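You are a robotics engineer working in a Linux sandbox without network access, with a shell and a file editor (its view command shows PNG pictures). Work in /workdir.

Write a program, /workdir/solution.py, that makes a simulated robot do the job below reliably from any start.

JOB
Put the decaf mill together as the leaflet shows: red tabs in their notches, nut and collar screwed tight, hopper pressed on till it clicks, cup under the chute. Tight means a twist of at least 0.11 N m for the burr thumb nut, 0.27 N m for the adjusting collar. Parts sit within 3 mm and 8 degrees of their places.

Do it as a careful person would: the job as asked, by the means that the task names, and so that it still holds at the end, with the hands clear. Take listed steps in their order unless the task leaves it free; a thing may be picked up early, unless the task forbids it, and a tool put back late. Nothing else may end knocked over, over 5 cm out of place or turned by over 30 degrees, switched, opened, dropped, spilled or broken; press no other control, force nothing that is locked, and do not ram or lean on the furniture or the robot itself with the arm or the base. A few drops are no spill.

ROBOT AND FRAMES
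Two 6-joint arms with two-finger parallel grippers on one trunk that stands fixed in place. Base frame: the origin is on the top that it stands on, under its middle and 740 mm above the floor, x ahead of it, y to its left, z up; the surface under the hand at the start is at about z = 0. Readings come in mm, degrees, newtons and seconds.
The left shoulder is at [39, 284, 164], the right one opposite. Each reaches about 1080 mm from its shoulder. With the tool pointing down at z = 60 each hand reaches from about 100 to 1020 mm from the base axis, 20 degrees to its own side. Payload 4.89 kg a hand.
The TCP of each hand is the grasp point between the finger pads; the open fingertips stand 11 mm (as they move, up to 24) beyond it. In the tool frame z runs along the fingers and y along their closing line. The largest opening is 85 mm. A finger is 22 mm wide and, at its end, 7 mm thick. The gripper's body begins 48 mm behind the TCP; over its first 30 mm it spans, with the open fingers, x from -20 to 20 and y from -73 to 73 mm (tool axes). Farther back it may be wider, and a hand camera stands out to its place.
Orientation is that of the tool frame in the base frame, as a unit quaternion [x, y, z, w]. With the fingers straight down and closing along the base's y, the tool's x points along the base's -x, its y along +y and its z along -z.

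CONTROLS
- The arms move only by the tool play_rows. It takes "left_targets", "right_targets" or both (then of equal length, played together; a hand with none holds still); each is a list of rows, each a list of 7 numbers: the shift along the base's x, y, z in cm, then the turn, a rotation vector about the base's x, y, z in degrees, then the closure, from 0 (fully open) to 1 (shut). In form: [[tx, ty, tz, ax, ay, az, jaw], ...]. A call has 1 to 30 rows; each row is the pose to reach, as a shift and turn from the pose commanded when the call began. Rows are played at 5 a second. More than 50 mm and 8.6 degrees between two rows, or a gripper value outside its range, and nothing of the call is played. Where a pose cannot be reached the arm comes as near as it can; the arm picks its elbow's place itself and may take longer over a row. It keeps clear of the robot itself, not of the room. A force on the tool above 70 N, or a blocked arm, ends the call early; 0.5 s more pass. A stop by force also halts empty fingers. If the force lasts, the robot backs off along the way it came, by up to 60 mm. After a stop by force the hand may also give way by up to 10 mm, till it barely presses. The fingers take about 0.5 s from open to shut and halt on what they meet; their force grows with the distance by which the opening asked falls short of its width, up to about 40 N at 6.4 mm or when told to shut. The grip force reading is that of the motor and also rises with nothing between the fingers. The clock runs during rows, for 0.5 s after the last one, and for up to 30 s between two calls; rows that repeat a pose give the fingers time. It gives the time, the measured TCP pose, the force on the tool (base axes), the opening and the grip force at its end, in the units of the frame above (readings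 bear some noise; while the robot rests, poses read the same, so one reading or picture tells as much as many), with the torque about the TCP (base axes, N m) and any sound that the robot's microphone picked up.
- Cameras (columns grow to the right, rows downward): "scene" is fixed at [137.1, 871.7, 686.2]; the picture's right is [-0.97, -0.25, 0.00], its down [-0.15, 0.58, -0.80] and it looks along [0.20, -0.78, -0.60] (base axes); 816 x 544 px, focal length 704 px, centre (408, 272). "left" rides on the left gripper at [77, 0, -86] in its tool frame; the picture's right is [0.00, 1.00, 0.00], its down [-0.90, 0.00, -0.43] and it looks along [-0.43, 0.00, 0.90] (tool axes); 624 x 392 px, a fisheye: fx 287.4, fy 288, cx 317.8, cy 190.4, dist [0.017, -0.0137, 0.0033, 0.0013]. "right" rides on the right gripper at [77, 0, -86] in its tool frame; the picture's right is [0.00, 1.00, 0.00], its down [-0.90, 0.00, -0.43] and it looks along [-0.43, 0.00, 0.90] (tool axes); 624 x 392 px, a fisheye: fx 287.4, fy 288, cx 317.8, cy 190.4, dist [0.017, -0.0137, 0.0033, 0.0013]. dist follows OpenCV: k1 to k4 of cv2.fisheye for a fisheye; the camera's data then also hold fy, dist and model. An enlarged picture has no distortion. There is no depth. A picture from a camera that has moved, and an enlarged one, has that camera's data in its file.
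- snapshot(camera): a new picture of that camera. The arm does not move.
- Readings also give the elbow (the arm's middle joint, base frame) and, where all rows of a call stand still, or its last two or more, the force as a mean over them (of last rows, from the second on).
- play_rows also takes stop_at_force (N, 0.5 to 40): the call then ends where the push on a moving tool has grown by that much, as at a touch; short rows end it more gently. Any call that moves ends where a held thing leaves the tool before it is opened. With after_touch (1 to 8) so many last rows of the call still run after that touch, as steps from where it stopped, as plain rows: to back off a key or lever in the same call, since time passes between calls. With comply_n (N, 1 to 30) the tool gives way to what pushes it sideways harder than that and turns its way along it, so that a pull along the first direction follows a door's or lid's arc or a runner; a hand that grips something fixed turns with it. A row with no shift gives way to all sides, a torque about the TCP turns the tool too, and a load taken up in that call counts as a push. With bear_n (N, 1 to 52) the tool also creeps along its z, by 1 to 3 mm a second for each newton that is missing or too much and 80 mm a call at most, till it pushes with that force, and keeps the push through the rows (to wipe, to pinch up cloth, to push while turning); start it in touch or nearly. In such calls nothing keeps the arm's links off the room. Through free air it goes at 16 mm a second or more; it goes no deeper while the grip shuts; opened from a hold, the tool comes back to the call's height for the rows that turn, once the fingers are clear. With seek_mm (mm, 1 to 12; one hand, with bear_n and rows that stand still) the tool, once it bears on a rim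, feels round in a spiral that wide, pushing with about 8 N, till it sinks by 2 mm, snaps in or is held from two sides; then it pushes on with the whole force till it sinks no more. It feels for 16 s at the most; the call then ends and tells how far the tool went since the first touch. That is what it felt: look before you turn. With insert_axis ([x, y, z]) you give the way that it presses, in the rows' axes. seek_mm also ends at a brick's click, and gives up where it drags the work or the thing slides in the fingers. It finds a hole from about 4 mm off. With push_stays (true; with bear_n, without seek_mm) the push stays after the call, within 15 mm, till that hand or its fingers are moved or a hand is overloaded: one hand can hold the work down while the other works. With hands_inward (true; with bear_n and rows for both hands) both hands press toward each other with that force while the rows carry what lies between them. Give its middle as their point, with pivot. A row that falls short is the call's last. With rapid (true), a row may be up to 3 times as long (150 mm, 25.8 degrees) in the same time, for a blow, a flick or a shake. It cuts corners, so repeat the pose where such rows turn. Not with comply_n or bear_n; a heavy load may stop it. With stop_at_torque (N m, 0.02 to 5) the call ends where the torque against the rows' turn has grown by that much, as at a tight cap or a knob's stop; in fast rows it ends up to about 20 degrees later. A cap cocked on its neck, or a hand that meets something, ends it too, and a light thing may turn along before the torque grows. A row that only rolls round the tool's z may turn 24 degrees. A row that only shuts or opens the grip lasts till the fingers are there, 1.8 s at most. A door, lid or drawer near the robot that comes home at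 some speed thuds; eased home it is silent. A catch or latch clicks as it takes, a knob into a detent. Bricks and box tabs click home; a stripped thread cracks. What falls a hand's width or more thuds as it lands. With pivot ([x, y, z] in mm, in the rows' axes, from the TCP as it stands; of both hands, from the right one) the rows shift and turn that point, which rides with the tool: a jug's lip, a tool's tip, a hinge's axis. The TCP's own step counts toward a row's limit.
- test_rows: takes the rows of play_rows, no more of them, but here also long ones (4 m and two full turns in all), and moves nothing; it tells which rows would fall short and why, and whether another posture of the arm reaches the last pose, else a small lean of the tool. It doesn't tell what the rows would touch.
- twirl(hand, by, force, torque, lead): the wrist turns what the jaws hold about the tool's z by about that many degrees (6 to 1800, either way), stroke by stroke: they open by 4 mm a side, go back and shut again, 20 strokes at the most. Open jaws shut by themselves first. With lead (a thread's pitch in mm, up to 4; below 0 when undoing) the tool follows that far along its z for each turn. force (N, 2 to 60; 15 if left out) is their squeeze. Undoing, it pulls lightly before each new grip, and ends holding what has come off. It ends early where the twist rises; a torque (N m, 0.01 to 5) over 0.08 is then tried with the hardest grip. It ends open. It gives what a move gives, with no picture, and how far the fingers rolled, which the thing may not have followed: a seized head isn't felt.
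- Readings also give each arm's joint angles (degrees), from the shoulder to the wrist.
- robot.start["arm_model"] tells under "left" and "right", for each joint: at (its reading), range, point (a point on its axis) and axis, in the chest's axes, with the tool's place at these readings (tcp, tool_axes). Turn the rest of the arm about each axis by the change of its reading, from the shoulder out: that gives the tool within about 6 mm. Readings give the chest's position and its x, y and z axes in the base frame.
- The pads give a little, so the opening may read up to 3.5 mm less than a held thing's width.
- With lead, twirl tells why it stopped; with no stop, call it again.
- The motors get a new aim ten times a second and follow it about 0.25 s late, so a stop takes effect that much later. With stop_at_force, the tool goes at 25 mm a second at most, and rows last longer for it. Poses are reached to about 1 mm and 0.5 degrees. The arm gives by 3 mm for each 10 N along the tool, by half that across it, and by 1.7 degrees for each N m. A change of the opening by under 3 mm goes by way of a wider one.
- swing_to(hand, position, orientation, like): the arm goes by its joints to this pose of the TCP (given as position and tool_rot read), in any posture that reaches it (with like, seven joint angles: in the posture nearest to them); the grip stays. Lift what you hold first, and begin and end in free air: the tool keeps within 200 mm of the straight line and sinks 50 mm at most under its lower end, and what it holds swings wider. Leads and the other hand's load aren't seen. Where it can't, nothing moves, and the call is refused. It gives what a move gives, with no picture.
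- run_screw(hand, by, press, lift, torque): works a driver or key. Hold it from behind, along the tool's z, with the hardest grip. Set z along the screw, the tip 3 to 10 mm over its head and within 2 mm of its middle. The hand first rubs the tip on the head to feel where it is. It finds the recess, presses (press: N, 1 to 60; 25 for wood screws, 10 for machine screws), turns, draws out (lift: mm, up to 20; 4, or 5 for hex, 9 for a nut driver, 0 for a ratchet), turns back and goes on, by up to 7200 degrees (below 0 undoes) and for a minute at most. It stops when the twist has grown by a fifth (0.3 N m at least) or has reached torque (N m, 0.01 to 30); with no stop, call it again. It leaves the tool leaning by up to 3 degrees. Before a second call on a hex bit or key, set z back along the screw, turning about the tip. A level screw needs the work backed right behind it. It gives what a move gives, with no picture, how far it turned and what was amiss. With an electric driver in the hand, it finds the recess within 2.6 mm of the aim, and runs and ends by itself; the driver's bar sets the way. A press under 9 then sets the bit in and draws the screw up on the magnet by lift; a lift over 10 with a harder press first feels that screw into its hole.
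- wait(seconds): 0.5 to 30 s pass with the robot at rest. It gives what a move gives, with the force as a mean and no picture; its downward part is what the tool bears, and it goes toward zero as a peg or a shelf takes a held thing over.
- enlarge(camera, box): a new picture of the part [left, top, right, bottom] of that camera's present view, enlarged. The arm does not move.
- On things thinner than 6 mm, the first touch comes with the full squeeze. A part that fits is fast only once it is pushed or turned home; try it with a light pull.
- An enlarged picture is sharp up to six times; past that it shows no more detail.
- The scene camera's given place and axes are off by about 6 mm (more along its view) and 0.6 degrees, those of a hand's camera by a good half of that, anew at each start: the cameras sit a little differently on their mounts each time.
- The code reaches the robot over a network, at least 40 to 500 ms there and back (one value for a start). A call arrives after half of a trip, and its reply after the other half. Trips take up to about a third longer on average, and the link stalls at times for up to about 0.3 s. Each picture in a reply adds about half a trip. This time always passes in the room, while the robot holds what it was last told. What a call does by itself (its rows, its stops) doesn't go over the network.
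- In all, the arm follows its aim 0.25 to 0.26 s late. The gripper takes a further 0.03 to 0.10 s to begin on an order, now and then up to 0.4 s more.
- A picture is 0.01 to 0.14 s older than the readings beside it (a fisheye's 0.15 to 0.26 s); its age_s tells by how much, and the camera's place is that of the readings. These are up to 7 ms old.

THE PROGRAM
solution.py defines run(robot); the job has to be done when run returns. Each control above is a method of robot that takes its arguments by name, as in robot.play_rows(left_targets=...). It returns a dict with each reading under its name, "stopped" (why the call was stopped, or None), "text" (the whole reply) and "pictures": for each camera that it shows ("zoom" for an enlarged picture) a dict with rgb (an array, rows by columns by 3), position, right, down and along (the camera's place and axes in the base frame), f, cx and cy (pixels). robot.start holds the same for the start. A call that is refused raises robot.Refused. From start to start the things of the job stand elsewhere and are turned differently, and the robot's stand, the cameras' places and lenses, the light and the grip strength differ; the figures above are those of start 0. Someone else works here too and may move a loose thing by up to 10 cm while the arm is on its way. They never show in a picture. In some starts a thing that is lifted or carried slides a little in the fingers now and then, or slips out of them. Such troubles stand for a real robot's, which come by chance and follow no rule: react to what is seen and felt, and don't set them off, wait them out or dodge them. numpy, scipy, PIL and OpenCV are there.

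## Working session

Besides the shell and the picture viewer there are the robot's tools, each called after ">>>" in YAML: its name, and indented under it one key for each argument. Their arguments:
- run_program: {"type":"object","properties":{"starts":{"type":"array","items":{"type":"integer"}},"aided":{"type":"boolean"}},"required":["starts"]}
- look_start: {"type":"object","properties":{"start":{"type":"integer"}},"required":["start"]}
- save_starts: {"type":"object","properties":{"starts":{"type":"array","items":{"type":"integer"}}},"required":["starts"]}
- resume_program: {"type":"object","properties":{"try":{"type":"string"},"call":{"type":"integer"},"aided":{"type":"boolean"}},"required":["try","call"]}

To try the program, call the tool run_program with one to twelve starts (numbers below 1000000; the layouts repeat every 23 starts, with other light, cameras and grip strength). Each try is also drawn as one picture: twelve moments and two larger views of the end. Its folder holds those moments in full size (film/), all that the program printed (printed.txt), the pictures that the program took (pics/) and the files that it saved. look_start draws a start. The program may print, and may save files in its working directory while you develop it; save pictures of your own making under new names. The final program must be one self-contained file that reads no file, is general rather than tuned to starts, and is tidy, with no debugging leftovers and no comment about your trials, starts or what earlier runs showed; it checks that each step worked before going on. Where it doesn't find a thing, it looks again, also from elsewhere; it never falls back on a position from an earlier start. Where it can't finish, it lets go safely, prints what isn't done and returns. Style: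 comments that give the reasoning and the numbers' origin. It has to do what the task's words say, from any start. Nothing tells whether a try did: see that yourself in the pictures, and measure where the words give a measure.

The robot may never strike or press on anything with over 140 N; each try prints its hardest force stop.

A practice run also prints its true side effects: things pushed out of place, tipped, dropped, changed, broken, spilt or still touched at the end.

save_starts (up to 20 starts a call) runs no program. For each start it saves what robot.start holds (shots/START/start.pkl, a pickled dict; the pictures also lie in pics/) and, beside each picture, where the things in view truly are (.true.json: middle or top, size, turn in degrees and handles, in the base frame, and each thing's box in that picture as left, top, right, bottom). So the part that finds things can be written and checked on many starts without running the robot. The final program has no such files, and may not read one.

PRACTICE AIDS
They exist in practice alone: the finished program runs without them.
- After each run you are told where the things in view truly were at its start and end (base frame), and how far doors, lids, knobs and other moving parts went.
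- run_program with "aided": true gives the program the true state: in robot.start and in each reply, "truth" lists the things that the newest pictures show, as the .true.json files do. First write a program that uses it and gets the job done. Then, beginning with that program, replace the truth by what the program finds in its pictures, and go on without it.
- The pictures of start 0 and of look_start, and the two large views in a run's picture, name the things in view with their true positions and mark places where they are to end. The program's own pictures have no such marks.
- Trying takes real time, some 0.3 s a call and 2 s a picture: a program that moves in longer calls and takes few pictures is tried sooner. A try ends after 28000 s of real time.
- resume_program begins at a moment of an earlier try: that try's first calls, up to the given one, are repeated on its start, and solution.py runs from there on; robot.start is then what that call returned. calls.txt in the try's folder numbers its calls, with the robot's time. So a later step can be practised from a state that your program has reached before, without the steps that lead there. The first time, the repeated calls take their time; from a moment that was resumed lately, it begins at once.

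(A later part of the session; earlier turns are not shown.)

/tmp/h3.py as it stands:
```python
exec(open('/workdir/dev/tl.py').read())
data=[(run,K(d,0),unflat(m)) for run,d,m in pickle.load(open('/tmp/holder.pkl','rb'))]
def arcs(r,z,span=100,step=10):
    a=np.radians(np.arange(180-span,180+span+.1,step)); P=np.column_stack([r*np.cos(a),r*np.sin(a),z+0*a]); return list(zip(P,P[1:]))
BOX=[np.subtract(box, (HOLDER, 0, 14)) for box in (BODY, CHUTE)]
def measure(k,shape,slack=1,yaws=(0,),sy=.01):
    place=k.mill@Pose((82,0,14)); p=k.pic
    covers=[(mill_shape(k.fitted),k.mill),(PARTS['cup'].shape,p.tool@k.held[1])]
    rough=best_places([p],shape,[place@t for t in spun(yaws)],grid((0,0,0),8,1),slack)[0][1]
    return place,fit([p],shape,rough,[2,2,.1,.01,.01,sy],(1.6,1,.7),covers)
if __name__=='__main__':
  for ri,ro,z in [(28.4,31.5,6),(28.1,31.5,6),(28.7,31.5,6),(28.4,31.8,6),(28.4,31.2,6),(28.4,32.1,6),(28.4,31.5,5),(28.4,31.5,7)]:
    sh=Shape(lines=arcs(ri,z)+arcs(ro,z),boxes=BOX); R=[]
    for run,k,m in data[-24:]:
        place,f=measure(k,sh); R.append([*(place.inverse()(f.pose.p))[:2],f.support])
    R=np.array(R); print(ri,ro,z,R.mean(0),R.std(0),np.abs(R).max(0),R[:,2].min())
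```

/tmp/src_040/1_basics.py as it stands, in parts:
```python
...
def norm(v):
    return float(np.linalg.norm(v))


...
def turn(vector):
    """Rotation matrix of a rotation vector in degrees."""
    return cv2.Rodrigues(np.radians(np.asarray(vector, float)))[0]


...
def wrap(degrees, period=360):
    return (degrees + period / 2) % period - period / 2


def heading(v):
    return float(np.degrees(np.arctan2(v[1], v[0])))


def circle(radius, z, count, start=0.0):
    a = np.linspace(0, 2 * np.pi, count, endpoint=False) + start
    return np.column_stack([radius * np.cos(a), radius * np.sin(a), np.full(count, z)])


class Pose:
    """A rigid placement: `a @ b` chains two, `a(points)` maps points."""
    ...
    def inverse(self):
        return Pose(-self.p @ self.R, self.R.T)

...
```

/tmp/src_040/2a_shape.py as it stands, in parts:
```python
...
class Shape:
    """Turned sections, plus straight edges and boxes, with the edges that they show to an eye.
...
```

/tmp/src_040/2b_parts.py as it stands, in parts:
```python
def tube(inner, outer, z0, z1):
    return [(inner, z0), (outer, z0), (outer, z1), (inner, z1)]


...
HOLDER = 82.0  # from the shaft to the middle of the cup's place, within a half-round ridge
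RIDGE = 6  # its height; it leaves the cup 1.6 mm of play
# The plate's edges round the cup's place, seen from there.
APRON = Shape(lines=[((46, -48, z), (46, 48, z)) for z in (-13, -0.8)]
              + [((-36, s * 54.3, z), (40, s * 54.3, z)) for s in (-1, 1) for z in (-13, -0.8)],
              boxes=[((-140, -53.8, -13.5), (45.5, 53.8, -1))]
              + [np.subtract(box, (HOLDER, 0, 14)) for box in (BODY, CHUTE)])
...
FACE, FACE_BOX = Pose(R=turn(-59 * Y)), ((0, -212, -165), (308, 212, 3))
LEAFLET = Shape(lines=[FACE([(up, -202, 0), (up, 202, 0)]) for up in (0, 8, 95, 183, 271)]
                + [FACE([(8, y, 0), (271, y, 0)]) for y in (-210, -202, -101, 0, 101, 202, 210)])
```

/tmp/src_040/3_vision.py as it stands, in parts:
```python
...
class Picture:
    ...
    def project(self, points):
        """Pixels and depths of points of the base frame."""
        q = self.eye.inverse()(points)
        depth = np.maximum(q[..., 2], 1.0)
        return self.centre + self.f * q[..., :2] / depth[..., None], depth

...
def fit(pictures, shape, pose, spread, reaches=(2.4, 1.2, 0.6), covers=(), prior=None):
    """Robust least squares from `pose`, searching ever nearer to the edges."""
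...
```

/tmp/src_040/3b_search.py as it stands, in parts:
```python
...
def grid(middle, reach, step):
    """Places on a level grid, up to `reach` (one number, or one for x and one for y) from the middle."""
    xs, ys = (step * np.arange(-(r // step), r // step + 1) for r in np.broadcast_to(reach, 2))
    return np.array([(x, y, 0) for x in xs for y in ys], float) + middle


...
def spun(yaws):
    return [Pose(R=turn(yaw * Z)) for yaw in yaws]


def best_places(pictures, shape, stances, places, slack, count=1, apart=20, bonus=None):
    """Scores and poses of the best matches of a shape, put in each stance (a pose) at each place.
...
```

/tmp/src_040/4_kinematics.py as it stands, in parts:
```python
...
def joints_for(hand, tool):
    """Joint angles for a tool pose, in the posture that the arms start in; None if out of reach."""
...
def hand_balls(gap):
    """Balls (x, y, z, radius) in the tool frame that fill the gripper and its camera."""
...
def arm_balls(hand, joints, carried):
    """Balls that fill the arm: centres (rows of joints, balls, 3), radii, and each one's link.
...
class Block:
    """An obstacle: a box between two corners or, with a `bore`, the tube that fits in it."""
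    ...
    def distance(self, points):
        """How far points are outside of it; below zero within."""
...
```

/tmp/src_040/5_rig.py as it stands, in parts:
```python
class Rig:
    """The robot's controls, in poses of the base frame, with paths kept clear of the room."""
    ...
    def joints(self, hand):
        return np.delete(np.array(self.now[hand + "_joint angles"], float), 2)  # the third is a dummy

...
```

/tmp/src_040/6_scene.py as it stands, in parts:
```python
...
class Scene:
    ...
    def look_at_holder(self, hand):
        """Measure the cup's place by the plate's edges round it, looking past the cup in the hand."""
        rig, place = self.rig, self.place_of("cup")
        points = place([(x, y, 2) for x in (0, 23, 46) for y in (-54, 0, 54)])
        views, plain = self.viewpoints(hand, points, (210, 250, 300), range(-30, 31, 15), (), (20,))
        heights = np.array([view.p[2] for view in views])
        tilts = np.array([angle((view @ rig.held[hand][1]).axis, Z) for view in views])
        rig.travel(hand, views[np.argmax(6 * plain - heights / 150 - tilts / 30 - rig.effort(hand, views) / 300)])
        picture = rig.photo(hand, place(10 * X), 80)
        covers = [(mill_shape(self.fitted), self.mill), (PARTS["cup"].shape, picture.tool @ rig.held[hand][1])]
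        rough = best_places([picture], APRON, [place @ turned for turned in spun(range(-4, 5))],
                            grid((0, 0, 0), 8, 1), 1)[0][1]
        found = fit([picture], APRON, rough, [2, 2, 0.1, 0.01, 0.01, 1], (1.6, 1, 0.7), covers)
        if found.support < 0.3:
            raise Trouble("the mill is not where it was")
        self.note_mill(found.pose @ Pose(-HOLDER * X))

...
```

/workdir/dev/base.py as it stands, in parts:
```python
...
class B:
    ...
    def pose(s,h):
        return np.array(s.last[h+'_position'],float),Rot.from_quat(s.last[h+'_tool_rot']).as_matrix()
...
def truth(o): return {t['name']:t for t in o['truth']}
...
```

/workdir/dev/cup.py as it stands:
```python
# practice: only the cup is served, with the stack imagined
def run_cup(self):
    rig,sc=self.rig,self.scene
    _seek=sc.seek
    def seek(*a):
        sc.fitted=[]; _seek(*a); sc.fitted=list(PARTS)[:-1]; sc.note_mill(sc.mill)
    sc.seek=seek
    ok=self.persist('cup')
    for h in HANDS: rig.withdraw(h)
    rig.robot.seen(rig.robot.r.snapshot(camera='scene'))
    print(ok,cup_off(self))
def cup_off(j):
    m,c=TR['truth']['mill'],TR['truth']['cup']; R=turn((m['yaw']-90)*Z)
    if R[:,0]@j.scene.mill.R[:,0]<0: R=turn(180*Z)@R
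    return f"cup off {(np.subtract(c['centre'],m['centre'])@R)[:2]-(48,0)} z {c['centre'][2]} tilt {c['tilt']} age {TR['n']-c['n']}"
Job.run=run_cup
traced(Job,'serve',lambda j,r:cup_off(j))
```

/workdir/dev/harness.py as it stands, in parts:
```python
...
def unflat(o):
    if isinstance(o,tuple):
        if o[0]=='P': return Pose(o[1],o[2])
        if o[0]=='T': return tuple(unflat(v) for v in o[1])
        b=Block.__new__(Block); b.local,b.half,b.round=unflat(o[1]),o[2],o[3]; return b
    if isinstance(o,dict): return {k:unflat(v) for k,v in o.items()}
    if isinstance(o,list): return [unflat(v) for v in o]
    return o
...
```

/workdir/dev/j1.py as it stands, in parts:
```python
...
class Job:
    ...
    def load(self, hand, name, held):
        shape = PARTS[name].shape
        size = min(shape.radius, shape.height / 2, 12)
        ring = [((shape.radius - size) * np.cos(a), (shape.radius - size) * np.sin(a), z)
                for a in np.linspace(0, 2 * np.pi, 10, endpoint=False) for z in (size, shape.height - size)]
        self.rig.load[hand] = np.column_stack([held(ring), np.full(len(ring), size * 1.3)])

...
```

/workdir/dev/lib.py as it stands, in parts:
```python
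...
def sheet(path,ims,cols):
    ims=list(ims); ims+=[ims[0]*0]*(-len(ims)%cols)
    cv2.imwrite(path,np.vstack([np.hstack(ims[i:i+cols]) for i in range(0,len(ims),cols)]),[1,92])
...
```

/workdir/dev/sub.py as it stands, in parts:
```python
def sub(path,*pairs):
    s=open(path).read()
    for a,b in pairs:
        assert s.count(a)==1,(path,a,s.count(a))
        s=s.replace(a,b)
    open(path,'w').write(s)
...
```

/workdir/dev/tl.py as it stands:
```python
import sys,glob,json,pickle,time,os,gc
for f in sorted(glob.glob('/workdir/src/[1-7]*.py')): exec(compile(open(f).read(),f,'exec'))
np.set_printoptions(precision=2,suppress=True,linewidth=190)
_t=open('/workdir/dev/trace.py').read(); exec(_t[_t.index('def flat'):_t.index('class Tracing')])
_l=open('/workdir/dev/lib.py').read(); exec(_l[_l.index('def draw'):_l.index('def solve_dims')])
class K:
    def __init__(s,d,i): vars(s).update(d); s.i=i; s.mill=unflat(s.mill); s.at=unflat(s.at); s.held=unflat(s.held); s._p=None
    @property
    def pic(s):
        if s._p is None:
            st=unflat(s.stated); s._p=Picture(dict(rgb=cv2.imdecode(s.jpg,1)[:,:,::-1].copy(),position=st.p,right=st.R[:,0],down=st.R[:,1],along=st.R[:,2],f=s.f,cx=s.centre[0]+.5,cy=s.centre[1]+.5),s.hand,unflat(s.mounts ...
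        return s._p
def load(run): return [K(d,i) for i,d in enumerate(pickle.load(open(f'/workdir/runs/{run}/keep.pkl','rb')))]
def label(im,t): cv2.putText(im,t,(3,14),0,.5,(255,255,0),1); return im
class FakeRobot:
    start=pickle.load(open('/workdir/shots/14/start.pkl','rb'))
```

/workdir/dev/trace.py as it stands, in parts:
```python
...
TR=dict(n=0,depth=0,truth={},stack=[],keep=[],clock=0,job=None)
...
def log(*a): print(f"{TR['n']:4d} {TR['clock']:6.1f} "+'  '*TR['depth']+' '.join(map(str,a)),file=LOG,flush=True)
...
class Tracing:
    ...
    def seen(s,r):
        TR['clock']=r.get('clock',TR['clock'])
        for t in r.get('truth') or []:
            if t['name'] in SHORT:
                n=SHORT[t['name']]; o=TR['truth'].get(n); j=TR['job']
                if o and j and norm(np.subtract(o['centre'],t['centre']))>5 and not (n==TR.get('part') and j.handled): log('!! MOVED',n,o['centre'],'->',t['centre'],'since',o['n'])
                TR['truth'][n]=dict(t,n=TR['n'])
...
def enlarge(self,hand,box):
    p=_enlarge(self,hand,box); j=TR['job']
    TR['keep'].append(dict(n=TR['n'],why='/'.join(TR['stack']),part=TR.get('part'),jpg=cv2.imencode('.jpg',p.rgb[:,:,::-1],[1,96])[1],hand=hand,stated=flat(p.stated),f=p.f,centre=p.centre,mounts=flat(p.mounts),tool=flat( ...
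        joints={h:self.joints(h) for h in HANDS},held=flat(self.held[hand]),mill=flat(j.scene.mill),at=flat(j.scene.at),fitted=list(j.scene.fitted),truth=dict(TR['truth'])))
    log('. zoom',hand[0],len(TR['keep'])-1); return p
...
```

```bash
cd /workdir; cat > /tmp/h4.py <<'P'
__name__='x'; exec(open('/tmp/h3.py').read())
ims=[]
sh=Shape(lines=arcs(28.4,6)+arcs(31.5,6),boxes=BOX)
for run,k,m in data[-12:]:
    place,f=measure(k,sh); p=k.pic
    c=p.project(place(np.array([[-10,0,6.]])))[0][0]; S=2.0; M=np.array([[S,0,240-S*c[0]],[0,S,240-S*c[1]]])
    im=cv2.warpAffine(np.clip(p.rgb[:,:,::-1]*3.,0,255).astype(np.uint8),M,(480,480),flags=cv2.INTER_CUBIC)
    for pose,col in((f.pose,(0,255,0)),):
        for u in p.project(pose(sh.fixed[0][1::3]))[0]: cv2.circle(im,tuple(np.round(M@[*u,1]).astype(int).tolist()),1,col,-1)
    ims.append(label(im,f'{run} {place.inverse()(f.pose.p)[:2]} {f.support:.2f}'))
sheet('/workdir/view/a.jpg',ims,4)
best=[]
for ri in (27.8,28.2,28.6,29):
  for w in (3,3.5,4,4.5):
    sh=Shape(lines=arcs(ri,6)+arcs(ri+w,6),boxes=BOX); R=[]
    for run,k,m in data[-24:]:
        place,f=measure(k,sh); R.append([*(place.inverse()(f.pose.p))[:2],f.support])
    R=np.array(R); print(ri,w,R.mean(0),R.std(0),np.abs(R).max(0),R[:,2].min())
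P
python3 /tmp/h4.py
```

```text
27.8 3 [0.14 0.87 0.42] [0.81 2.01 0.08] [1.97 5.95 0.58] 0.2771382568083256
27.8 3.5 [0.18 0.97 0.47] [0.73 1.85 0.08] [1.59 6.1  0.59] 0.29767031514429176
27.8 4 [0.44 1.1  0.55] [0.79 2.05 0.1 ] [2.75 6.16 0.72] 0.31436097444331457
27.8 4.5 [0.48 1.07 0.51] [0.66 2.58 0.12] [1.73 6.14 0.68] 0.2863488091585822
28.2 3 [0.07 0.85 0.43] [0.95 1.82 0.09] [2.16 4.6  0.59] 0.28242337955532115
28.2 3.5 [0.58 0.99 0.44] [0.87 2.1  0.09] [2.29 6.38 0.63] 0.2515998732297347
28.2 4 [0.46 0.93 0.48] [0.89 2.35 0.11] [2.4  6.34 0.64] 0.25787802189730213
28.2 4.5 [0.78 1.03 0.51] [0.86 2.33 0.12] [2.33 6.23 0.64] 0.17582530333169913
28.6 3 [0.39 0.73 0.41] [0.95 2.26 0.11] [2.17 5.41 0.61] 0.2739527215624859
28.6 3.5 [0.76 0.83 0.41] [0.8  2.34 0.07] [2.23 6.93 0.58] 0.276971636588391
28.6 4 [0.92 0.89 0.46] [1.03 2.41 0.1 ] [2.14 6.37 0.61] 0.27177709666325767
28.6 4.5 [1.03 0.94 0.46] [0.96 2.19 0.1 ] [2.63 6.3  0.56] 0.2519169540498801
29 3 [0.4  0.7  0.47] [0.85 1.83 0.15] [2.27 3.6  0.7 ] 0.29888168664991954
29 3.5 [0.91 0.61 0.39] [1.17 2.16 0.07] [2.52 6.02 0.58] 0.275202191993744
29 4 [0.92 0.77 0.42] [1.07 1.87 0.09] [2.29 4.32 0.56] 0.23097251479959857
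29 4.5 [1.17 0.67 0.43] [1.07 1.87 0.09] [3.13 4.42 0.58] 0.2652795511216496
```

View /workdir/view/a.jpg

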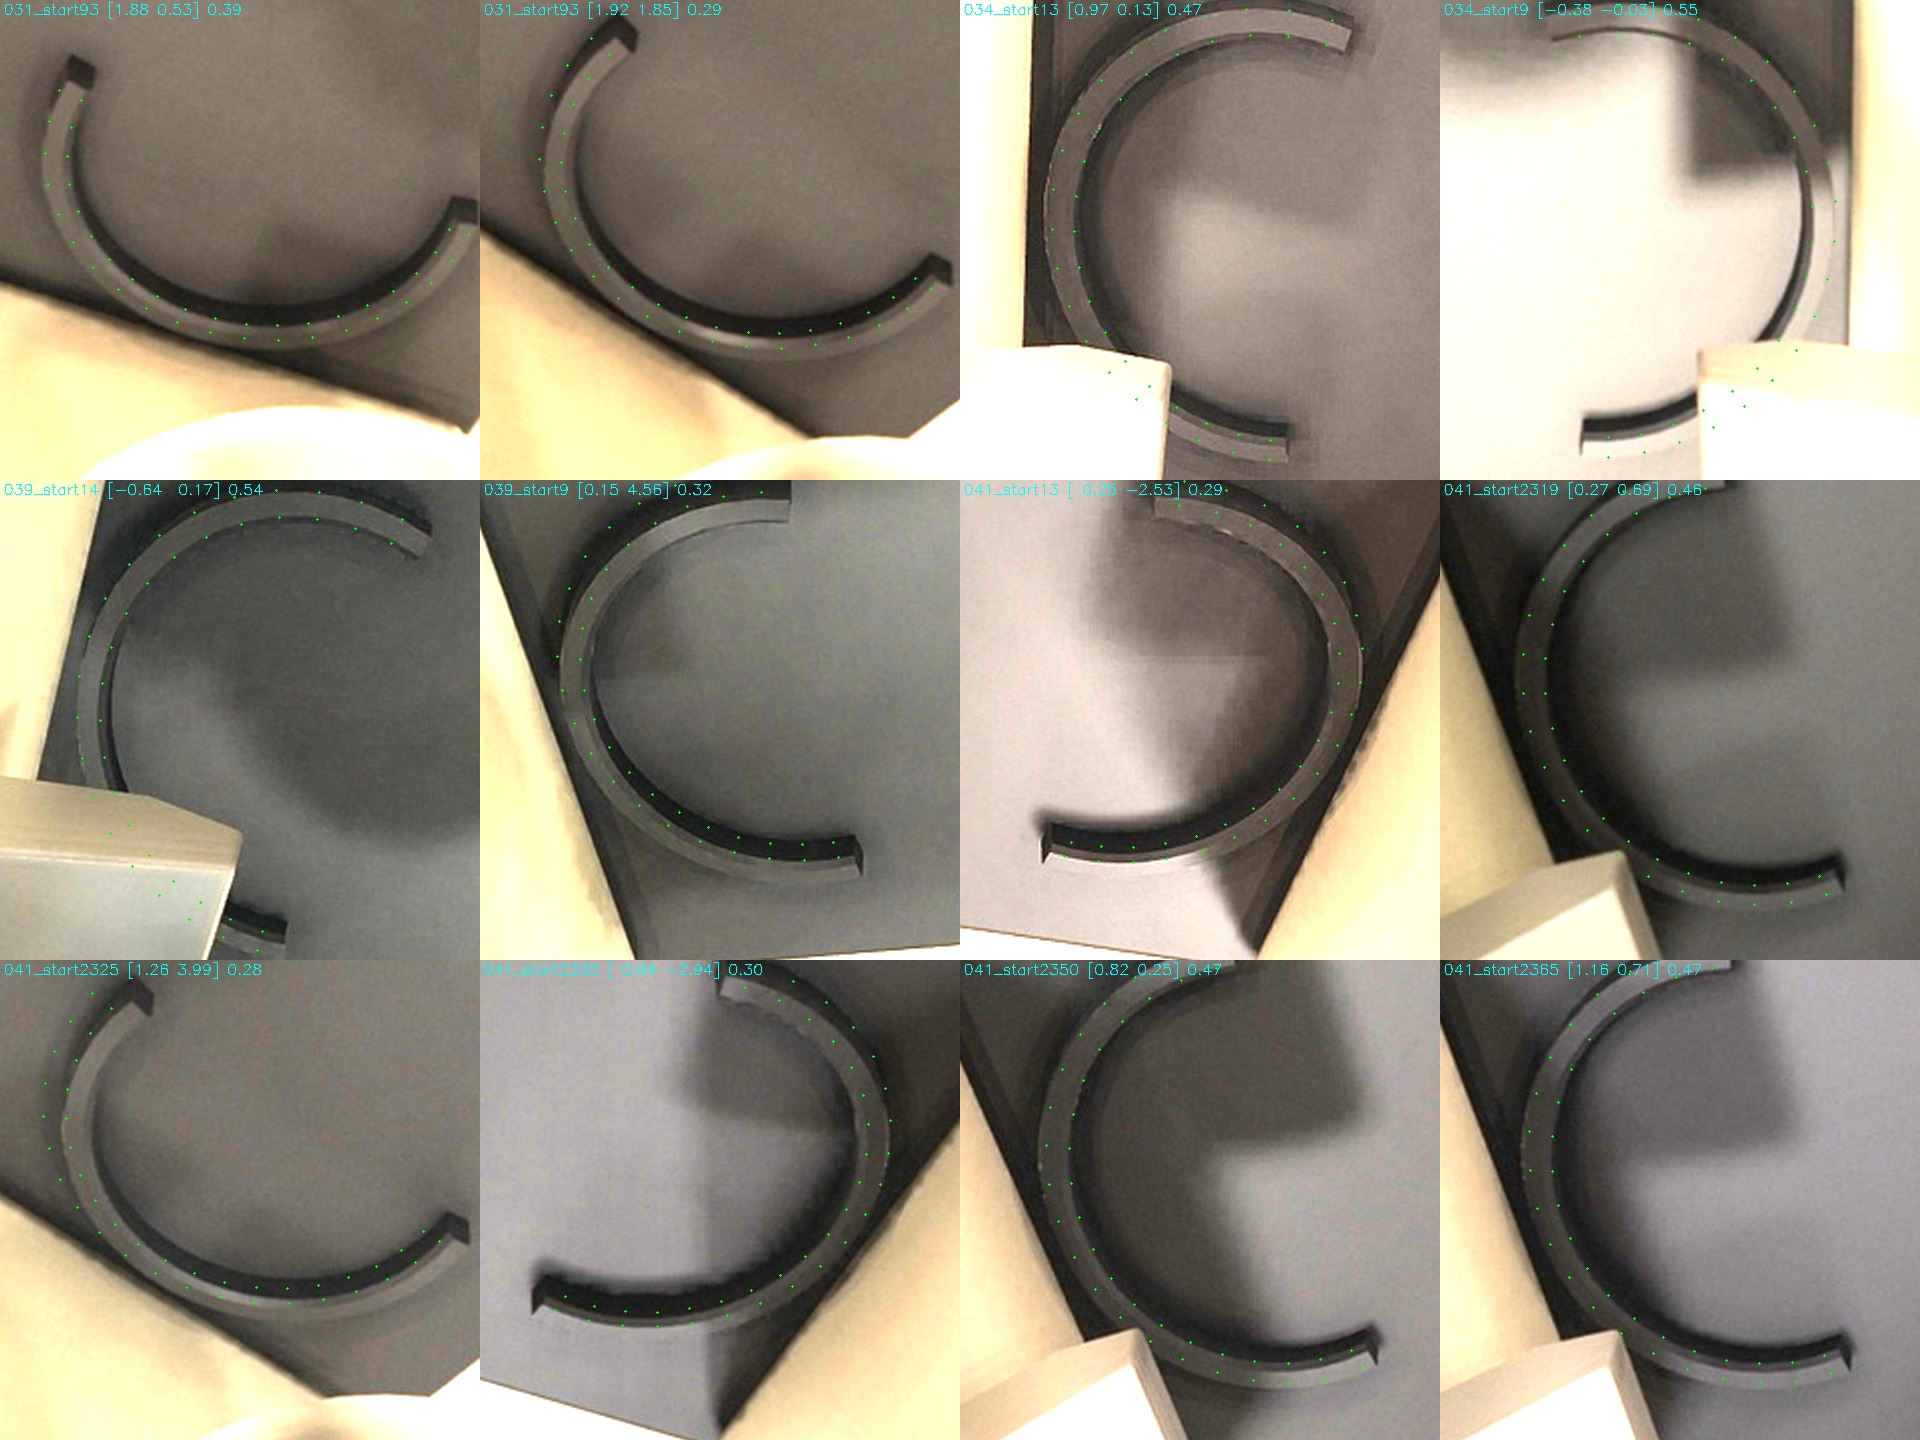

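```bash
cd /workdir; cat > /tmp/h5.py <<'P'
__name__='x'; exec(open('/tmp/h3.py').read())
def true_place(k):
    m=k.truth['mill']; R=turn((m['yaw']-90)*Z)
    if R[:,0]@k.mill.R[:,0]<0: R=turn(180*Z)@R
    return Pose(np.array(m['centre'])*[1,1,0]+R@(48,0,14),R)
def report(t,R): R=np.array(R); print(t,'mean',R.mean(0),'std',R.std(0),'max',np.abs(R).max(0),'minsup %.2f'%R[:,-1].min())
def err(k,p): t=true_place(k); return [*t.inverse()(p.p)[:2],wrap(heading(p.R[:,0])-heading(t.R[:,0]))]
def test(t,sh,**o):
    R=[]
    for run,k,m in data:
        place,f=measure(k,sh,**o); R.append([*err(k,f.pose),f.support])
    report(t,R); return R
def ridge(ri,ro,z,extra=[],feet=(1,1)): return Shape([tube(ri,ro,0,z)],lines=arcs(ri,z,step=12.5)+arcs(ro,z,step=12.5)+arcs(ri,0,step=12.5)*feet[0]+arcs(ro,0,step=12.5)*feet[1]+extra,boxes=APRON.boxes)
if len(sys.argv)<2:
  report('before',[[*err(k,k.mill@Pose((82,0,14))),0] for _,k,m in data])
  report('old',[[*err(k,m@Pose((82,0,14))),0] for _,k,m in data])
  for ri,ro in((27.6,31.8),(28,32),(28.3,32.2)):
    for z in (4,5,6): test(f'{ri} {ro} {z}',ridge(ri,ro,z))
  for z in (4,5,6):
    test(f'all {z}',ridge(28,32,z,APRON.lines),yaws=range(-4,5),sy=1)
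    test(f'top {z}',ridge(28,32,z,[l for l in APRON.lines if l[0][2]>-5]),yaws=range(-4,5),sy=1)
P
time python3 /tmp/h5.py
```

```text
before mean [ 0.04  0.04 -0.08  0.  ] std [0.38 1.24 0.9  0.  ] max [1.34 6.38 5.   0.  ] minsup 0.00
old mean [0.26 0.48 0.22 0.  ] std [1.01 0.7  0.47 0.  ] max [3.46 1.84 2.12 0.  ] minsup 0.00
27.6 31.8 4 mean [-0.74  0.35 -0.08  0.46] std [0.55 1.1  0.9  0.08] max [1.76 3.88 5.   0.61] minsup 0.29
27.6 31.8 5 mean [-0.38  0.4  -0.08  0.55] std [0.44 1.07 0.9  0.08] max [1.43 4.34 5.   0.69] minsup 0.30
27.6 31.8 6 mean [-0.03  0.52 -0.08  0.52] std [0.42 0.91 0.9  0.08] max [1.03 4.3  5.   0.64] minsup 0.28
28 32 4 mean [-0.38  0.34 -0.08  0.46] std [0.65 1.08 0.9  0.09] max [2.45 3.4  5.   0.66] minsup 0.26
28 32 5 mean [-0.    0.42 -0.08  0.55] std [0.56 0.92 0.9  0.09] max [2.08 3.56 5.   0.7 ] minsup 0.29
28 32 6 mean [ 0.23  0.45 -0.08  0.52] std [0.64 0.97 0.9  0.09] max [2.09 3.77 5.   0.67] minsup 0.32
28.3 32.2 4 mean [-0.08  0.43 -0.08  0.43] std [0.71 1.06 0.9  0.08] max [2.22 3.41 5.   0.63] minsup 0.26
28.3 32.2 5 mean [ 0.27  0.46 -0.08  0.49] std [0.67 0.88 0.9  0.08] max [1.95 3.36 5.   0.68] minsup 0.24
28.3 32.2 6 mean [ 0.46  0.5  -0.08  0.48] std [0.69 0.98 0.9  0.06] max [1.85 3.66 5.   0.68] minsup 0.37
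all 4 mean [-0.32  0.41  0.14  0.5 ] std [0.38 0.56 0.6  0.09] max [1.13 1.27 1.93 0.73] minsup 0.37
top 4 mean [-0.36  0.35  0.23  0.49] std [0.46 0.66 0.51 0.1 ] max [1.79 1.97 1.75 0.73] minsup 0.33
all 5 mean [-0.11  0.32  0.23  0.55] std [0.35 0.6  0.46 0.07] max [0.98 1.61 1.41 0.72] minsup 0.42
top 5 mean [-0.12  0.32  0.27  0.55] std [0.35 0.5  0.65 0.06] max [0.98 1.26 1.87 0.72] minsup 0.42
all 6 mean [0.05 0.41 0.1  0.54] std [0.45 0.66 0.38 0.07] max [1.   1.8  0.89 0.7 ] minsup 0.42
top 6 mean [0.18 0.39 0.23 0.55] std [0.45 0.66 0.57 0.07] max [1.21 1.97 1.56 0.7 ] minsup 0.39
real	0m12.884s
user	0m12.496s
sys	0m0.313s
```

```bash
cd /workdir; cat > /tmp/h6.py <<'P'
import sys; sys.argv.append('x'); exec(open('/tmp/h5.py').read())
for ri,ro,z in((28,32,5.5),(27.8,31.9,5.5),(27.8,31.9,5),(27.8,31.9,6)):
    test(f'all {ri} {ro} {z}',ridge(ri,ro,z,APRON.lines),yaws=range(-4,5),sy=1)
last=None
for k in load('041_start2350'):
    t=k.truth['leaflet']; print(k.i,k.n,k.why,k.hand,t['centre'],t['yaw'],t['n'],unflat(k.tool).p)
print(t)
P
python3 /tmp/h6.py; sed -n 1,75p runs/041_start2350/log.txt | cut -c1-150
```

```text
all 28 32 5.5 mean [-0.    0.43  0.15  0.56] std [0.4  0.56 0.36 0.06] max [0.99 1.38 1.28 0.71] minsup 0.38
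all 27.8 31.9 5.5 mean [-0.11  0.38  0.19  0.56] std [0.36 0.57 0.38 0.07] max [0.98 1.43 1.46 0.73] minsup 0.40
all 27.8 31.9 5 mean [-0.22  0.37  0.22  0.54] std [0.32 0.57 0.46 0.06] max [0.99 1.45 1.34 0.73] minsup 0.43
all 27.8 31.9 6 mean [0.01 0.42 0.22 0.56] std [0.41 0.59 0.38 0.07] max [0.98 1.42 1.4  0.71] minsup 0.43
0 3 seek/survey left [594.0, 360.0, 133.0] -90.0 3 [440.9 171.5 377.3]
1 4 seek/survey left [594.0, 360.0, 133.0] -90.0 4 [440.9 171.5 377.3]
2 7 seek/survey right [594.0, 360.0, 133.0] -90.0 7 [ 440.5 -168.4  376.4]
3 8 seek/survey right [594.0, 360.0, 133.0] -90.0 8 [ 440.5 -168.4  376.4]
4 11 seek/survey right [594.0, 360.0, 133.0] -90.0 11 [ 299.7 -172.7  384.1]
5 12 seek/survey right [594.0, 360.0, 133.0] -90.0 12 [ 299.7 -172.7  384.1]
6 15 seek/survey left [594.0, 360.0, 133.0] -90.0 12 [300.6 170.3 382.1]
7 16 seek/survey left [594.0, 360.0, 133.0] -90.0 12 [300.6 170.3 382.1]
8 19 seek/survey/calibrate left [594.0, 360.0, 133.0] -90.0 12 [517.7 -34.8 377.6]
9 22 seek/survey/calibrate left [594.0, 360.0, 133.0] -90.0 22 [506.  -26.3 198.4]
10 25 seek/survey/calibrate left [594.0, 360.0, 133.0] -90.0 22 [613.5 -89.5 286.3]
11 28 seek/survey/calibrate left [594.0, 360.0, 133.0] -90.0 28 [493.2 -19.7 232.6]
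12 31 seek/survey/calibrate left [594.0, 360.0, 133.0] -90.0 31 [469.7   5.4 225.9]
13 34 seek/survey/calibrate left [594.0, 360.0, 133.0] -90.0 34 [499.3 -11.1 233.8]
14 38 seek/survey/calibrate left [594.0, 360.0, 133.0] -90.0 35 [ 550.4 -142.2  286.5]
15 42 seek/survey/calibrate right [594.0, 360.0, 133.0] -90.0 35 [528.4  -3.3 377.9]
16 45 seek/survey/calibrate right [594.0, 360.0, 133.0] -90.0 45 [509.1 -12.5 196.2]
17 48 seek/survey/calibrate right [594.0, 360.0, 133.0] -90.0 45 [371.  -76.3 286.6]
18 51 seek/survey/calibrate right [594.0, 360.0, 133.0] -90.0 51 [495.  -12.2 231.4]
19 54 seek/survey/calibrate right [594.0, 360.0, 133.0] -90.0 54 [467.2 -25.3 226.4]
20 57 seek/survey/calibrate right [594.0, 360.0, 133.0] -90.0 57 [500.5 -16.7 233.8]
21 60 seek/survey/calibrate right [594.0, 360.0, 133.0] -90.0 57 [379.7 -92.6 286.2]
22 63 seek/examine right [594.0, 360.0, 133.0] -90.0 57 [313.3 -47.9 136.6]
23 66 seek/examine right [594.0, 360.0, 133.0] -90.0 57 [284.4 -39.5 140. ]
24 70 take/examine left [594.0, 360.0, 133.0] -90.0 57 [311.  -29.9 135. ]
25 73 take/examine left [594.0, 360.0, 133.0] -90.0 57 [283.7 -42.4 141.8]
26 79 take/confirm left [594.0, 360.0, 133.0] -90.0 57 [284.  -27.5 103.7]
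27 89 serve/serve/look_at_holder left [594.0, 360.0, 133.0] -90.0 89 [603.7   6.2 233.6]
28 90 serve/serve/look_in_hand left [594.0, 360.0, 133.0] -90.0 90 [603.7   6.2 233.6]
29 93 serve/serve/look_in_hand left [594.0, 360.0, 133.0] -90.0 93 [579.7  44.6 172.3]
30 109 inspect left [597.0, 358.0, 133.0] -90.0 109 [601.7  29.7 173.8]
{'name': 'mill leaflet', 'centre': [597.0, 358.0, 133.0], 'size': [420.0, 193.0, 265.0], 'yaw': -90.0, 'tilt': 0, 'foot_top_z': [0.0, 265.0], 'n': 109}
   0    0.0 ===== cup0
   0    0.0 > seek cup False False
   0    0.0   > survey cup False
   0    0.0     > make_way left
   1    1.4     . play_ l 4  p [440.8 171.4 377.4] F [ 0.1  0.3 -0.2] gap 85.4  
   3    2.6     . zoom l 0
   4    2.6     . zoom l 1
   4    2.6     > make_way right
   5    4.3     . play_ r 3  p [ 440.3 -168.8  376.6] F [-0.3 -0.2 -0.1] gap 85.1  
   7    5.5     . zoom r 2
   8    5.5     . zoom r 3
   8    5.5     > make_way right
   9    7.8     . play_ r 6  p [ 299.7 -172.7  384.2] F [-0.3  0.7 -0.9] gap 85.1  
  11    9.0     . zoom r 4
  12    9.0     . zoom r 5
  12    9.0     > make_way left
  13   11.3     . play_ l 6  p [300.4 170.3 382.2] F [0.6 0.3 0.5] gap 85.4  
  15   12.5     . zoom l 6
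  16   12.5     . zoom l 7
  16   12.5     > calibrate left
  16   12.5       > make_way left
  17   18.2       . play_ l 12  p [517.2 -34.9 377.6] F [-0.3 -0.1  0. ] gap 85.4  
  19   19.4       . zoom l 8
  19   19.4       > make_way left
  20   22.7       . play_ l 11  p [506.1 -26.2 198.5] F [ 0.4 -0.2  0.8] gap 85.4  
  22   23.8       . zoom l 9
  22   23.8       > make_way left
  23   27.3       . play_ l 12  p [613.5 -89.5 286.3] F [-0.4  0.7 -0.1] gap 85.4  
  25   28.5       . zoom l 10
  25   28.5       > make_way left
  26   30.9       . play_ l 7  p [492.8 -19.6 232.3] F [-0.8  0.5 -0.2] gap 85.4  
  28   32.1       . zoom l 11
  28   32.1       > make_way left
  29   36.2       . play_ l 15  p [469.6   5.2 226.2] F [-0.3 -0.6 -0.1] gap 85.4  
  31   37.3       . zoom l 12
  31   37.3       > make_way left
  32   41.5       . play_ l 15  p [499.3 -11.1 233.8] F [-0.4 -0.2  0.5] gap 85.4  
  34   42.7       . zoom l 13
  34   42.7       > make_way left
  35   44.8         . play_ r 5  p [ 240.3 -232.4  404.2] F [-1.2  0.6 -0.6] gap 85.1  
  36   46.7       . play_ l 6  p [ 550.2 -142.5  286.6] F [0.4 0.  0.5] gap 85.4  
  38   47.8       . zoom l 14
  38   47.8       = mount [-0.6  2.1  2.8] [1.3 0.6 1.7]/10 mill [497.4 -14.2   0. ] head 6.9 err [ 0.2 -0.1] dyaw -0.1 sup 0.64 0.64 0.37 0.37 0.30 0
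  38   47.8     > calibrate right
  38   47.8       > make_way right
  39   53.0         . play_ l 19  p [ 70.8 222.8 631.8] F [-0.1  0.6 -0.5] gap 85.4  
  40   56.1       . play_ r 12  p [528.7  -3.2 377.9] F [-0.1 -0.1  0.5] gap 85.1  
  42   57.2       . zoom r 15
  42   57.2       > make_way right
  43   60.5       . play_ r 11  p [509.  -12.6 196. ] F [0.2 0.7 0.6] gap 85.1  
  45   61.6       . zoom r 16
  45   61.6       > make_way right
  46   65.8       . play_ r 15  p [370.8 -76.4 286.8] F [-0.6  0.3  0.1] gap 85.1  
  48   66.9       . zoom r 17
  48   66.9       > make_way right
  49   69.8       . play_ r 5  p [495.  -12.1 231.3] F [ 0.3  0.2 -0.1] gap 85.1  
  51   70.9       . zoom r 18
  51   70.9       > make_way right
  52   75.4       . play_ r 13  p [467.3 -25.4 226.3] F [-0.2 -0.5  0. ] gap 85.1  
  54   76.6       . zoom r 19
  54   76.6       > make_way right
  55   80.7       . play_ r 15  p [500.5 -16.7 233.7] F [-0.2 -0.1 -0.4] gap 85.1  
  57   81.8       . zoom r 20
  57   81.8       > make_way right
  58   84.1       . play_ r 5  p [379.4 -92.7 286.3] F [ 0.1  0.1 -0.3] gap 85.1  
  60   85.3       . zoom r 21
  60   85.3       = mount [ 0.4  0.9 -2.9] [-1.1  2.1  1. ]/10 mill [497.5 -14.1   0. ] head 7.0 err [0.3 0. ] dyaw 0.0 sup 0.39 0.48 0.48 0.24 0.25 0
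  60   85.3     = mill [497.5 -14.1   0. ] head 7.0 err [0.3 0. ] dyaw 0.0 boards 2 chances [array([300., -40.,   0.]), array([732.8, 112. ,  12.7])]
                        collar foot [264. 158.   8.] tilt 0.0 err [-1.   0.  -0.2] truetilt 0 age 0
                        seal foot [ 477.2 -138.     4.6] tilt 10.0 err [ 1.   0.  -0.9] truetilt 12 age 0
                        ring foot [406. 144.   8.] tilt 0.0 err [ 0.   1.  -0.2] truetilt 0 age 0 dyaw -4.0
                        lid foot [ 294. -356.    0.] tilt 0.0 err [ 1.   0.  -0.8] truetilt 0 age 0
                        sweeper foot [288.  62.   0.] tilt 0.0 err [-1.   1.  -0.2] truetilt 0 age 0
                        nut foot [224.7 -82.    1.6] tilt 10.0 err [-1.   1.   1.8] truetilt 0 age 0
                        cone foot [390.8 286.6  10.6] tilt 10.0 err [ 1.  -2.   2.5] truetilt 0 age 0
```

```bash
cd /workdir; cat > /tmp/l1.py <<'P'
exec(open('/workdir/dev/tl.py').read())
def true_leaflet(t): R=turn((t['yaw']+90)*Z); return Pose(np.array(t['centre'])*[1,1,0]-R@(96.5,0,0),R)
runs=sorted(glob.glob('/workdir/runs/041_*'))+sorted(glob.glob('/workdir/runs/031_*'))+sorted(glob.glob('/workdir/runs/039_*'))
for run in runs:
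    run=os.path.basename(run)
    try: ks=load(run)
    except Exception: continue
    T=true_leaflet(ks[7].truth['leaflet']); pics=[k.pic for k in ks[:8]]
    score,pose=best_places(pics,LEAFLET,spun(range(-12,13,3)),grid((480,100,0),(220,400),8),5)[0]
    e=lambda p:np.array([*T.inverse()(p.p)[:2],heading(p.R[:,0])-heading(T.R[:,0])])
    f0=fit(pics,LEAFLET,pose,[8,8,.1,.01,.01,3],(8,4,2))
    for p in pics: p.mounts=unflat(ks[-1].mounts)
    f=fit(pics,LEAFLET,pose,[8,8,.1,.01,.01,3],(8,4,2))
    p2=best_places(pics,LEAFLET,[pose@t for t in spun(np.arange(-2,2.1,1))],grid((0,0,0),14,2),1.5)[0][1]
    f2=fit(pics,LEAFLET,p2,[4,4,.1,.01,.01,1],(3,2))
    print(run,'coarse',e(pose),'fit',e(f0.pose),'cal',e(f.pose),'%.2f'%f.support,'fine',e(p2),e(f2.pose),'%.2f'%f2.support)
    if run=='041_start2350':
        tool=unflat(ks[29].tool)
        for p in [(579.6,44.8,172.6),(576.8,43.8,119.4),(579.4,44.2,72.7),(583.9,-1.6,73.8)]:
            c,r,l=arm_balls('left',joints_for('left',Pose(p,tool.R)),hand_balls(54))
            for nm,L in(('est',pose),('true',T)):
                d=Block(L@FACE,*FACE_BOX).distance(c[0])-r; print('   ',p,nm,'%.1f'%d.min(),l[d.argmin()],r[d.argmin()],c[0][d.argmin()])
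        c,r,l=arm_balls('left',ks[30].joints['left'],hand_balls(85))
        for nm,L in(('est',pose),('true',T)):
            d=Block(L@FACE,*FACE_BOX).distance(c[0])-r; print('   inspect',nm,'%.1f'%d.min(),l[d.argmin()],r[d.argmin()],c[0][d.argmin()])
P
time python3 /tmp/l1.py
```

```text
041_start13 coarse [-5.52  0.22  1.  ] fit [-3.05 -1.5   0.97] cal [-0.77  1.44  0.44] 0.51 fine [-1.52  0.29  1.  ] [-0.56  1.55  0.53] 0.51
041_start2319 coarse [-2.63 -0.19  0.  ] fit [-1.56 -2.6  -0.18] cal [ 0.96  0.7  -0.25] 0.50 fine [-2.73  1.81  0.  ] [-4.16  0.5  -0.13] 0.44
041_start2325 coarse [-5.53 -3.12  1.  ] fit [-7.92 -3.58  0.7 ] cal [-2.68 -1.1   0.85] 0.35 fine [-1.82  1.14  1.  ] [-1.26  1.92  0.79] 0.42
041_start2335 coarse [-5.5  0.   0. ] fit [-2.86  0.98 -0.5 ] cal [-2.05  1.54  0.13] 0.40 fine [0.5 4.  0. ] [0.38 4.75 0.24] 0.40
041_start2350 coarse [-1.5  4.   0. ] fit [-2.84 -0.33  0.84] cal [-3.11  0.58 -0.36] 0.45 fine [-1.5  2.   0. ] [-1.21  2.55 -0.18] 0.33
    (579.6, 44.8, 172.6) est 21.1 4 23.0 [660.74 107.92 235.68]
    (579.6, 44.8, 172.6) true 17.1 4 23.0 [660.74 107.92 235.68]
    (576.8, 43.8, 119.4) est 22.1 4 23.0 [657.94 106.92 182.48]
    (576.8, 43.8, 119.4) true 18.1 4 23.0 [657.94 106.92 182.48]
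    (579.4, 44.2, 72.7) est 21.7 4 23.0 [660.54 107.32 135.78]
    (579.4, 44.2, 72.7) true 17.7 4 23.0 [660.54 107.32 135.78]
    (583.9, -1.6, 73.8) est 27.6 3 44.0 [605.88 216.48 320.31]
    (583.9, -1.6, 73.8) true 28.6 3 44.0 [605.88 216.48 320.31]
   inspect est 16.0 4 23.0 [649.94 113.05 247.05]
   inspect true 12.0 4 23.0 [649.94 113.05 247.05]
041_start2365 coarse [4.94 8.22 0.  ] fit [2.63 4.03 0.15] cal [0.56 1.97 0.31] 0.33 fine [-2.73  1.81  0.  ] [-3.65  0.29 -0.04] 0.42
031_start100 coarse [ 2.35 -2.72  1.  ] fit [ 2.8  -5.36  0.47] cal [ 2.12 -1.52  0.19] 0.42 fine [-1.58 -0.58  1.  ] [-1.53 -2.26  1.39] 0.37
031_start102 coarse [-3.58  0.51  2.  ] fit [-5.28  1.72  0.69] cal [ 0.07  3.09 -0.25] 0.46 fine [-1.65  2.58  0.  ] [-1.03  2.65 -0.03] 0.40
031_start104 coarse [2.5 8.  0. ] fit [-1.62  4.75 -0.15] cal [-0.56  2.6   0.61] 0.37 fine [-1.5  2.   0. ] [-1.36  1.28  0.07] 0.42
031_start107 coarse [ 1.53 -2.66  1.  ] fit [ 0.51 -6.24  1.24] cal [-0.11 -1.78  0.82] 0.33 fine [-0.54  1.31  1.  ] [-0.08  1.53  0.72] 0.40
031_start109 coarse [ 0.38 -1.65  1.  ] fit [1.9  0.22 0.2 ] cal [ 0.79 -1.29  0.09] 0.35 fine [-1.54  0.42  1.  ] [-0.42  1.51  0.49] 0.38
031_start111 coarse [-2.63 -0.19  0.  ] fit [-1.62 -1.9  -0.69] cal [ 0.92  0.42 -0.03] 0.48 fine [-2.73  1.81  0.  ] [-3.02  0.73 -0.35] 0.43
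031_start114 coarse [-3.52 -2.24  0.  ] fit [-2.39 -2.44  0.22] cal [ 0.17 -0.34  0.06] 0.42 fine [-1.63 -0.14  1.  ] [-2.4  -1.11  1.1 ] 0.37
031_start92 coarse [-3.48 -1.75  1.  ] fit [ 0.98 -1.89  0.29] cal [-0.17 -1.22  0.94] 0.40 fine [-1.55  2.29  0.  ] [-0.53  2.96 -0.09] 0.42
031_start93 coarse [-2.68 -0.81  0.  ] fit [-1.82  1.36  0.11] cal [-0.53  3.02 -0.11] 0.41 fine [-2.57  1.19  0.  ] [-2.72  2.25  0.02] 0.37
031_start98 coarse [ 2.44 -2.36 -1.  ] fit [-0.07 -5.8   0.85] cal [ 1.45 -2.01 -0.03] 0.35 fine [-1.52 -0.29  1.  ] [-0.79  0.64  0.63] 0.41
031_start99 coarse [-3.5  3.   0. ] fit [-3.47 -0.24  1.07] cal [-0.65  1.58  0.52] 0.47 fine [-1.5  1.   1. ] [-0.57  1.63  0.57] 0.46
039_start0 coarse [-3.48 -1.75  1.  ] fit [-0.76 -0.69 -0.6 ] cal [ 0.61 -1.55  0.74] 0.40 fine [0.44 2.32 0.  ] [ 0.65  2.78 -0.44] 0.44
039_start11 coarse [ 0.35 -2.65  1.  ] fit [-0.92 -1.26 -0.  ] cal [-0.27 -2.59  0.98] 0.34 fine [-1.51  1.42  0.  ] [-0.41  1.65 -0.09] 0.47
039_start14 coarse [-0.5  3.   0. ] fit [-0.85  0.17 -1.2 ] cal [-0.08 -0.34  0.6 ] 0.38 fine [-0.5  3.   0. ] [-0.06  3.76 -0.5 ] 0.37
039_start2 coarse [ 1.89  5.41 -2.  ] fit [ 0.41  0.57 -0.67] cal [ 0.73  2.28 -0.37] 0.41 fine [-1.96  3.14  0.  ] [-2.95  1.73  0.18] 0.37
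039_start20 coarse [3.5 9.  0. ] fit [1.62 4.49 0.56] cal [2.06 5.66 0.17] 0.44 fine [-0.5  3.   0. ] [ 0.34  2.97 -0.09] 0.44
039_start21 coarse [ 1.6   6.66 -1.  ] fit [ 2.27  1.32 -0.05] cal [-0.33  2.78 -0.38] 0.38 fine [-0.47  2.69  0.  ] [ 0.04  2.96 -0.24] 0.42
039_start4 coarse [-1.5  4.  -3. ] fit [-1.11  2.07 -2.6 ] cal [-2.49  2.   -1.6 ] 0.36 fine [ 0.5  4.  -1. ] [ 0.6   3.11 -0.56] 0.41
039_start9 coarse [-1.5  5.   0. ] fit [-5.66  1.51  0.42] cal [0.06 0.6  0.39] 0.39 fine [0.5 1.  1. ] [0.39 0.82 0.54] 0.43
real	0m29.371s
user	0m28.724s
sys	0m0.380s
```

```bash
cd /workdir; python3 - <<'P'
exec(open('dev/sub.py').read())
sub('src/2b_parts.py',('''RIDGE = 6  # its height; it leaves the cup 1.6 mm of play
# The plate's edges round the cup's place, seen from there.
APRON = Shape(lines=[((46, -48, z), (46, 48, z)) for z in (-13, -0.8)]
''','''RIDGE = 6  # its height at most; it leaves the cup a good millimetre of play
ARC = np.array([turn(degrees * Z) @ X for degrees in np.linspace(80, 280, 17)])  # it is open toward +x
# The ridge and the plate's edges, seen from the cup's place. Either alone can be matched some 3 mm
# off: the ridge's top with its own foot, and the plate with its shadow.
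APRON = Shape([tube(27.8, 31.9, 0, 5.5)],
              lines=[radius * ARC[k:k + 2] + z * Z for radius, z in tube(27.8, 31.9, 0, 5.5) for k in range(16)]
              + [((46, -48, z), (46, 48, z)) for z in (-13, -0.8)]
'''))
sub('src/6_scene.py',("Measure the cup's place by the plate's edges round it, looking","Measure the cup's place by its ridge and the plate's edges, looking"))
P
cat > dev/leaf.py <<'P'
_play4=Rig.play
def play4(self,hand,poses,**o):
    r=_play4(self,hand,poses,**o); j=TR['job']
    if j.handled and j.scene.mill.p[0]>400:
        self.robot.seen(self.robot.r.snapshot(camera='scene')); t=TR['truth']['leaflet']; log('leaflet',t['centre'],t['yaw'],'joints',self.joints(hand))
        if self.tool(hand).p[2]<80 and self.tool(hand).p[0]>500: self.robot.r.enlarge(camera='scene',box=[180,130,420,370])
    return r
Rig.play=play4
P
cat > /tmp/h7.py <<'P'
import sys; sys.argv.append('x'); exec(open('/tmp/h5.py').read())
test('new',APRON,yaws=range(-4,5),sy=1)
for f in sorted(glob.glob('/workdir/runs/0[23]*/keep.pkl')):
    raw=pickle.load(open(f,'rb')); last=None
    for d in raw:
        t=isinstance(d,dict) and d['truth'].get('leaflet')
        if t:
            if last and norm(np.subtract(t['centre'],last['centre']))>1.1: print(f,d['part'],d['why'],last['n'],t['n'],last['centre'],t['centre'])
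            last=t
P
python3 /tmp/h7.py; dev/build.sh dev/trace.py dev/cup.py dev/leaf.py
```

```text
new mean [-0.07  0.34  0.01  0.56] std [0.39 0.54 0.65 0.07] max [0.98 1.32 2.37 0.73] minsup 0.43
```

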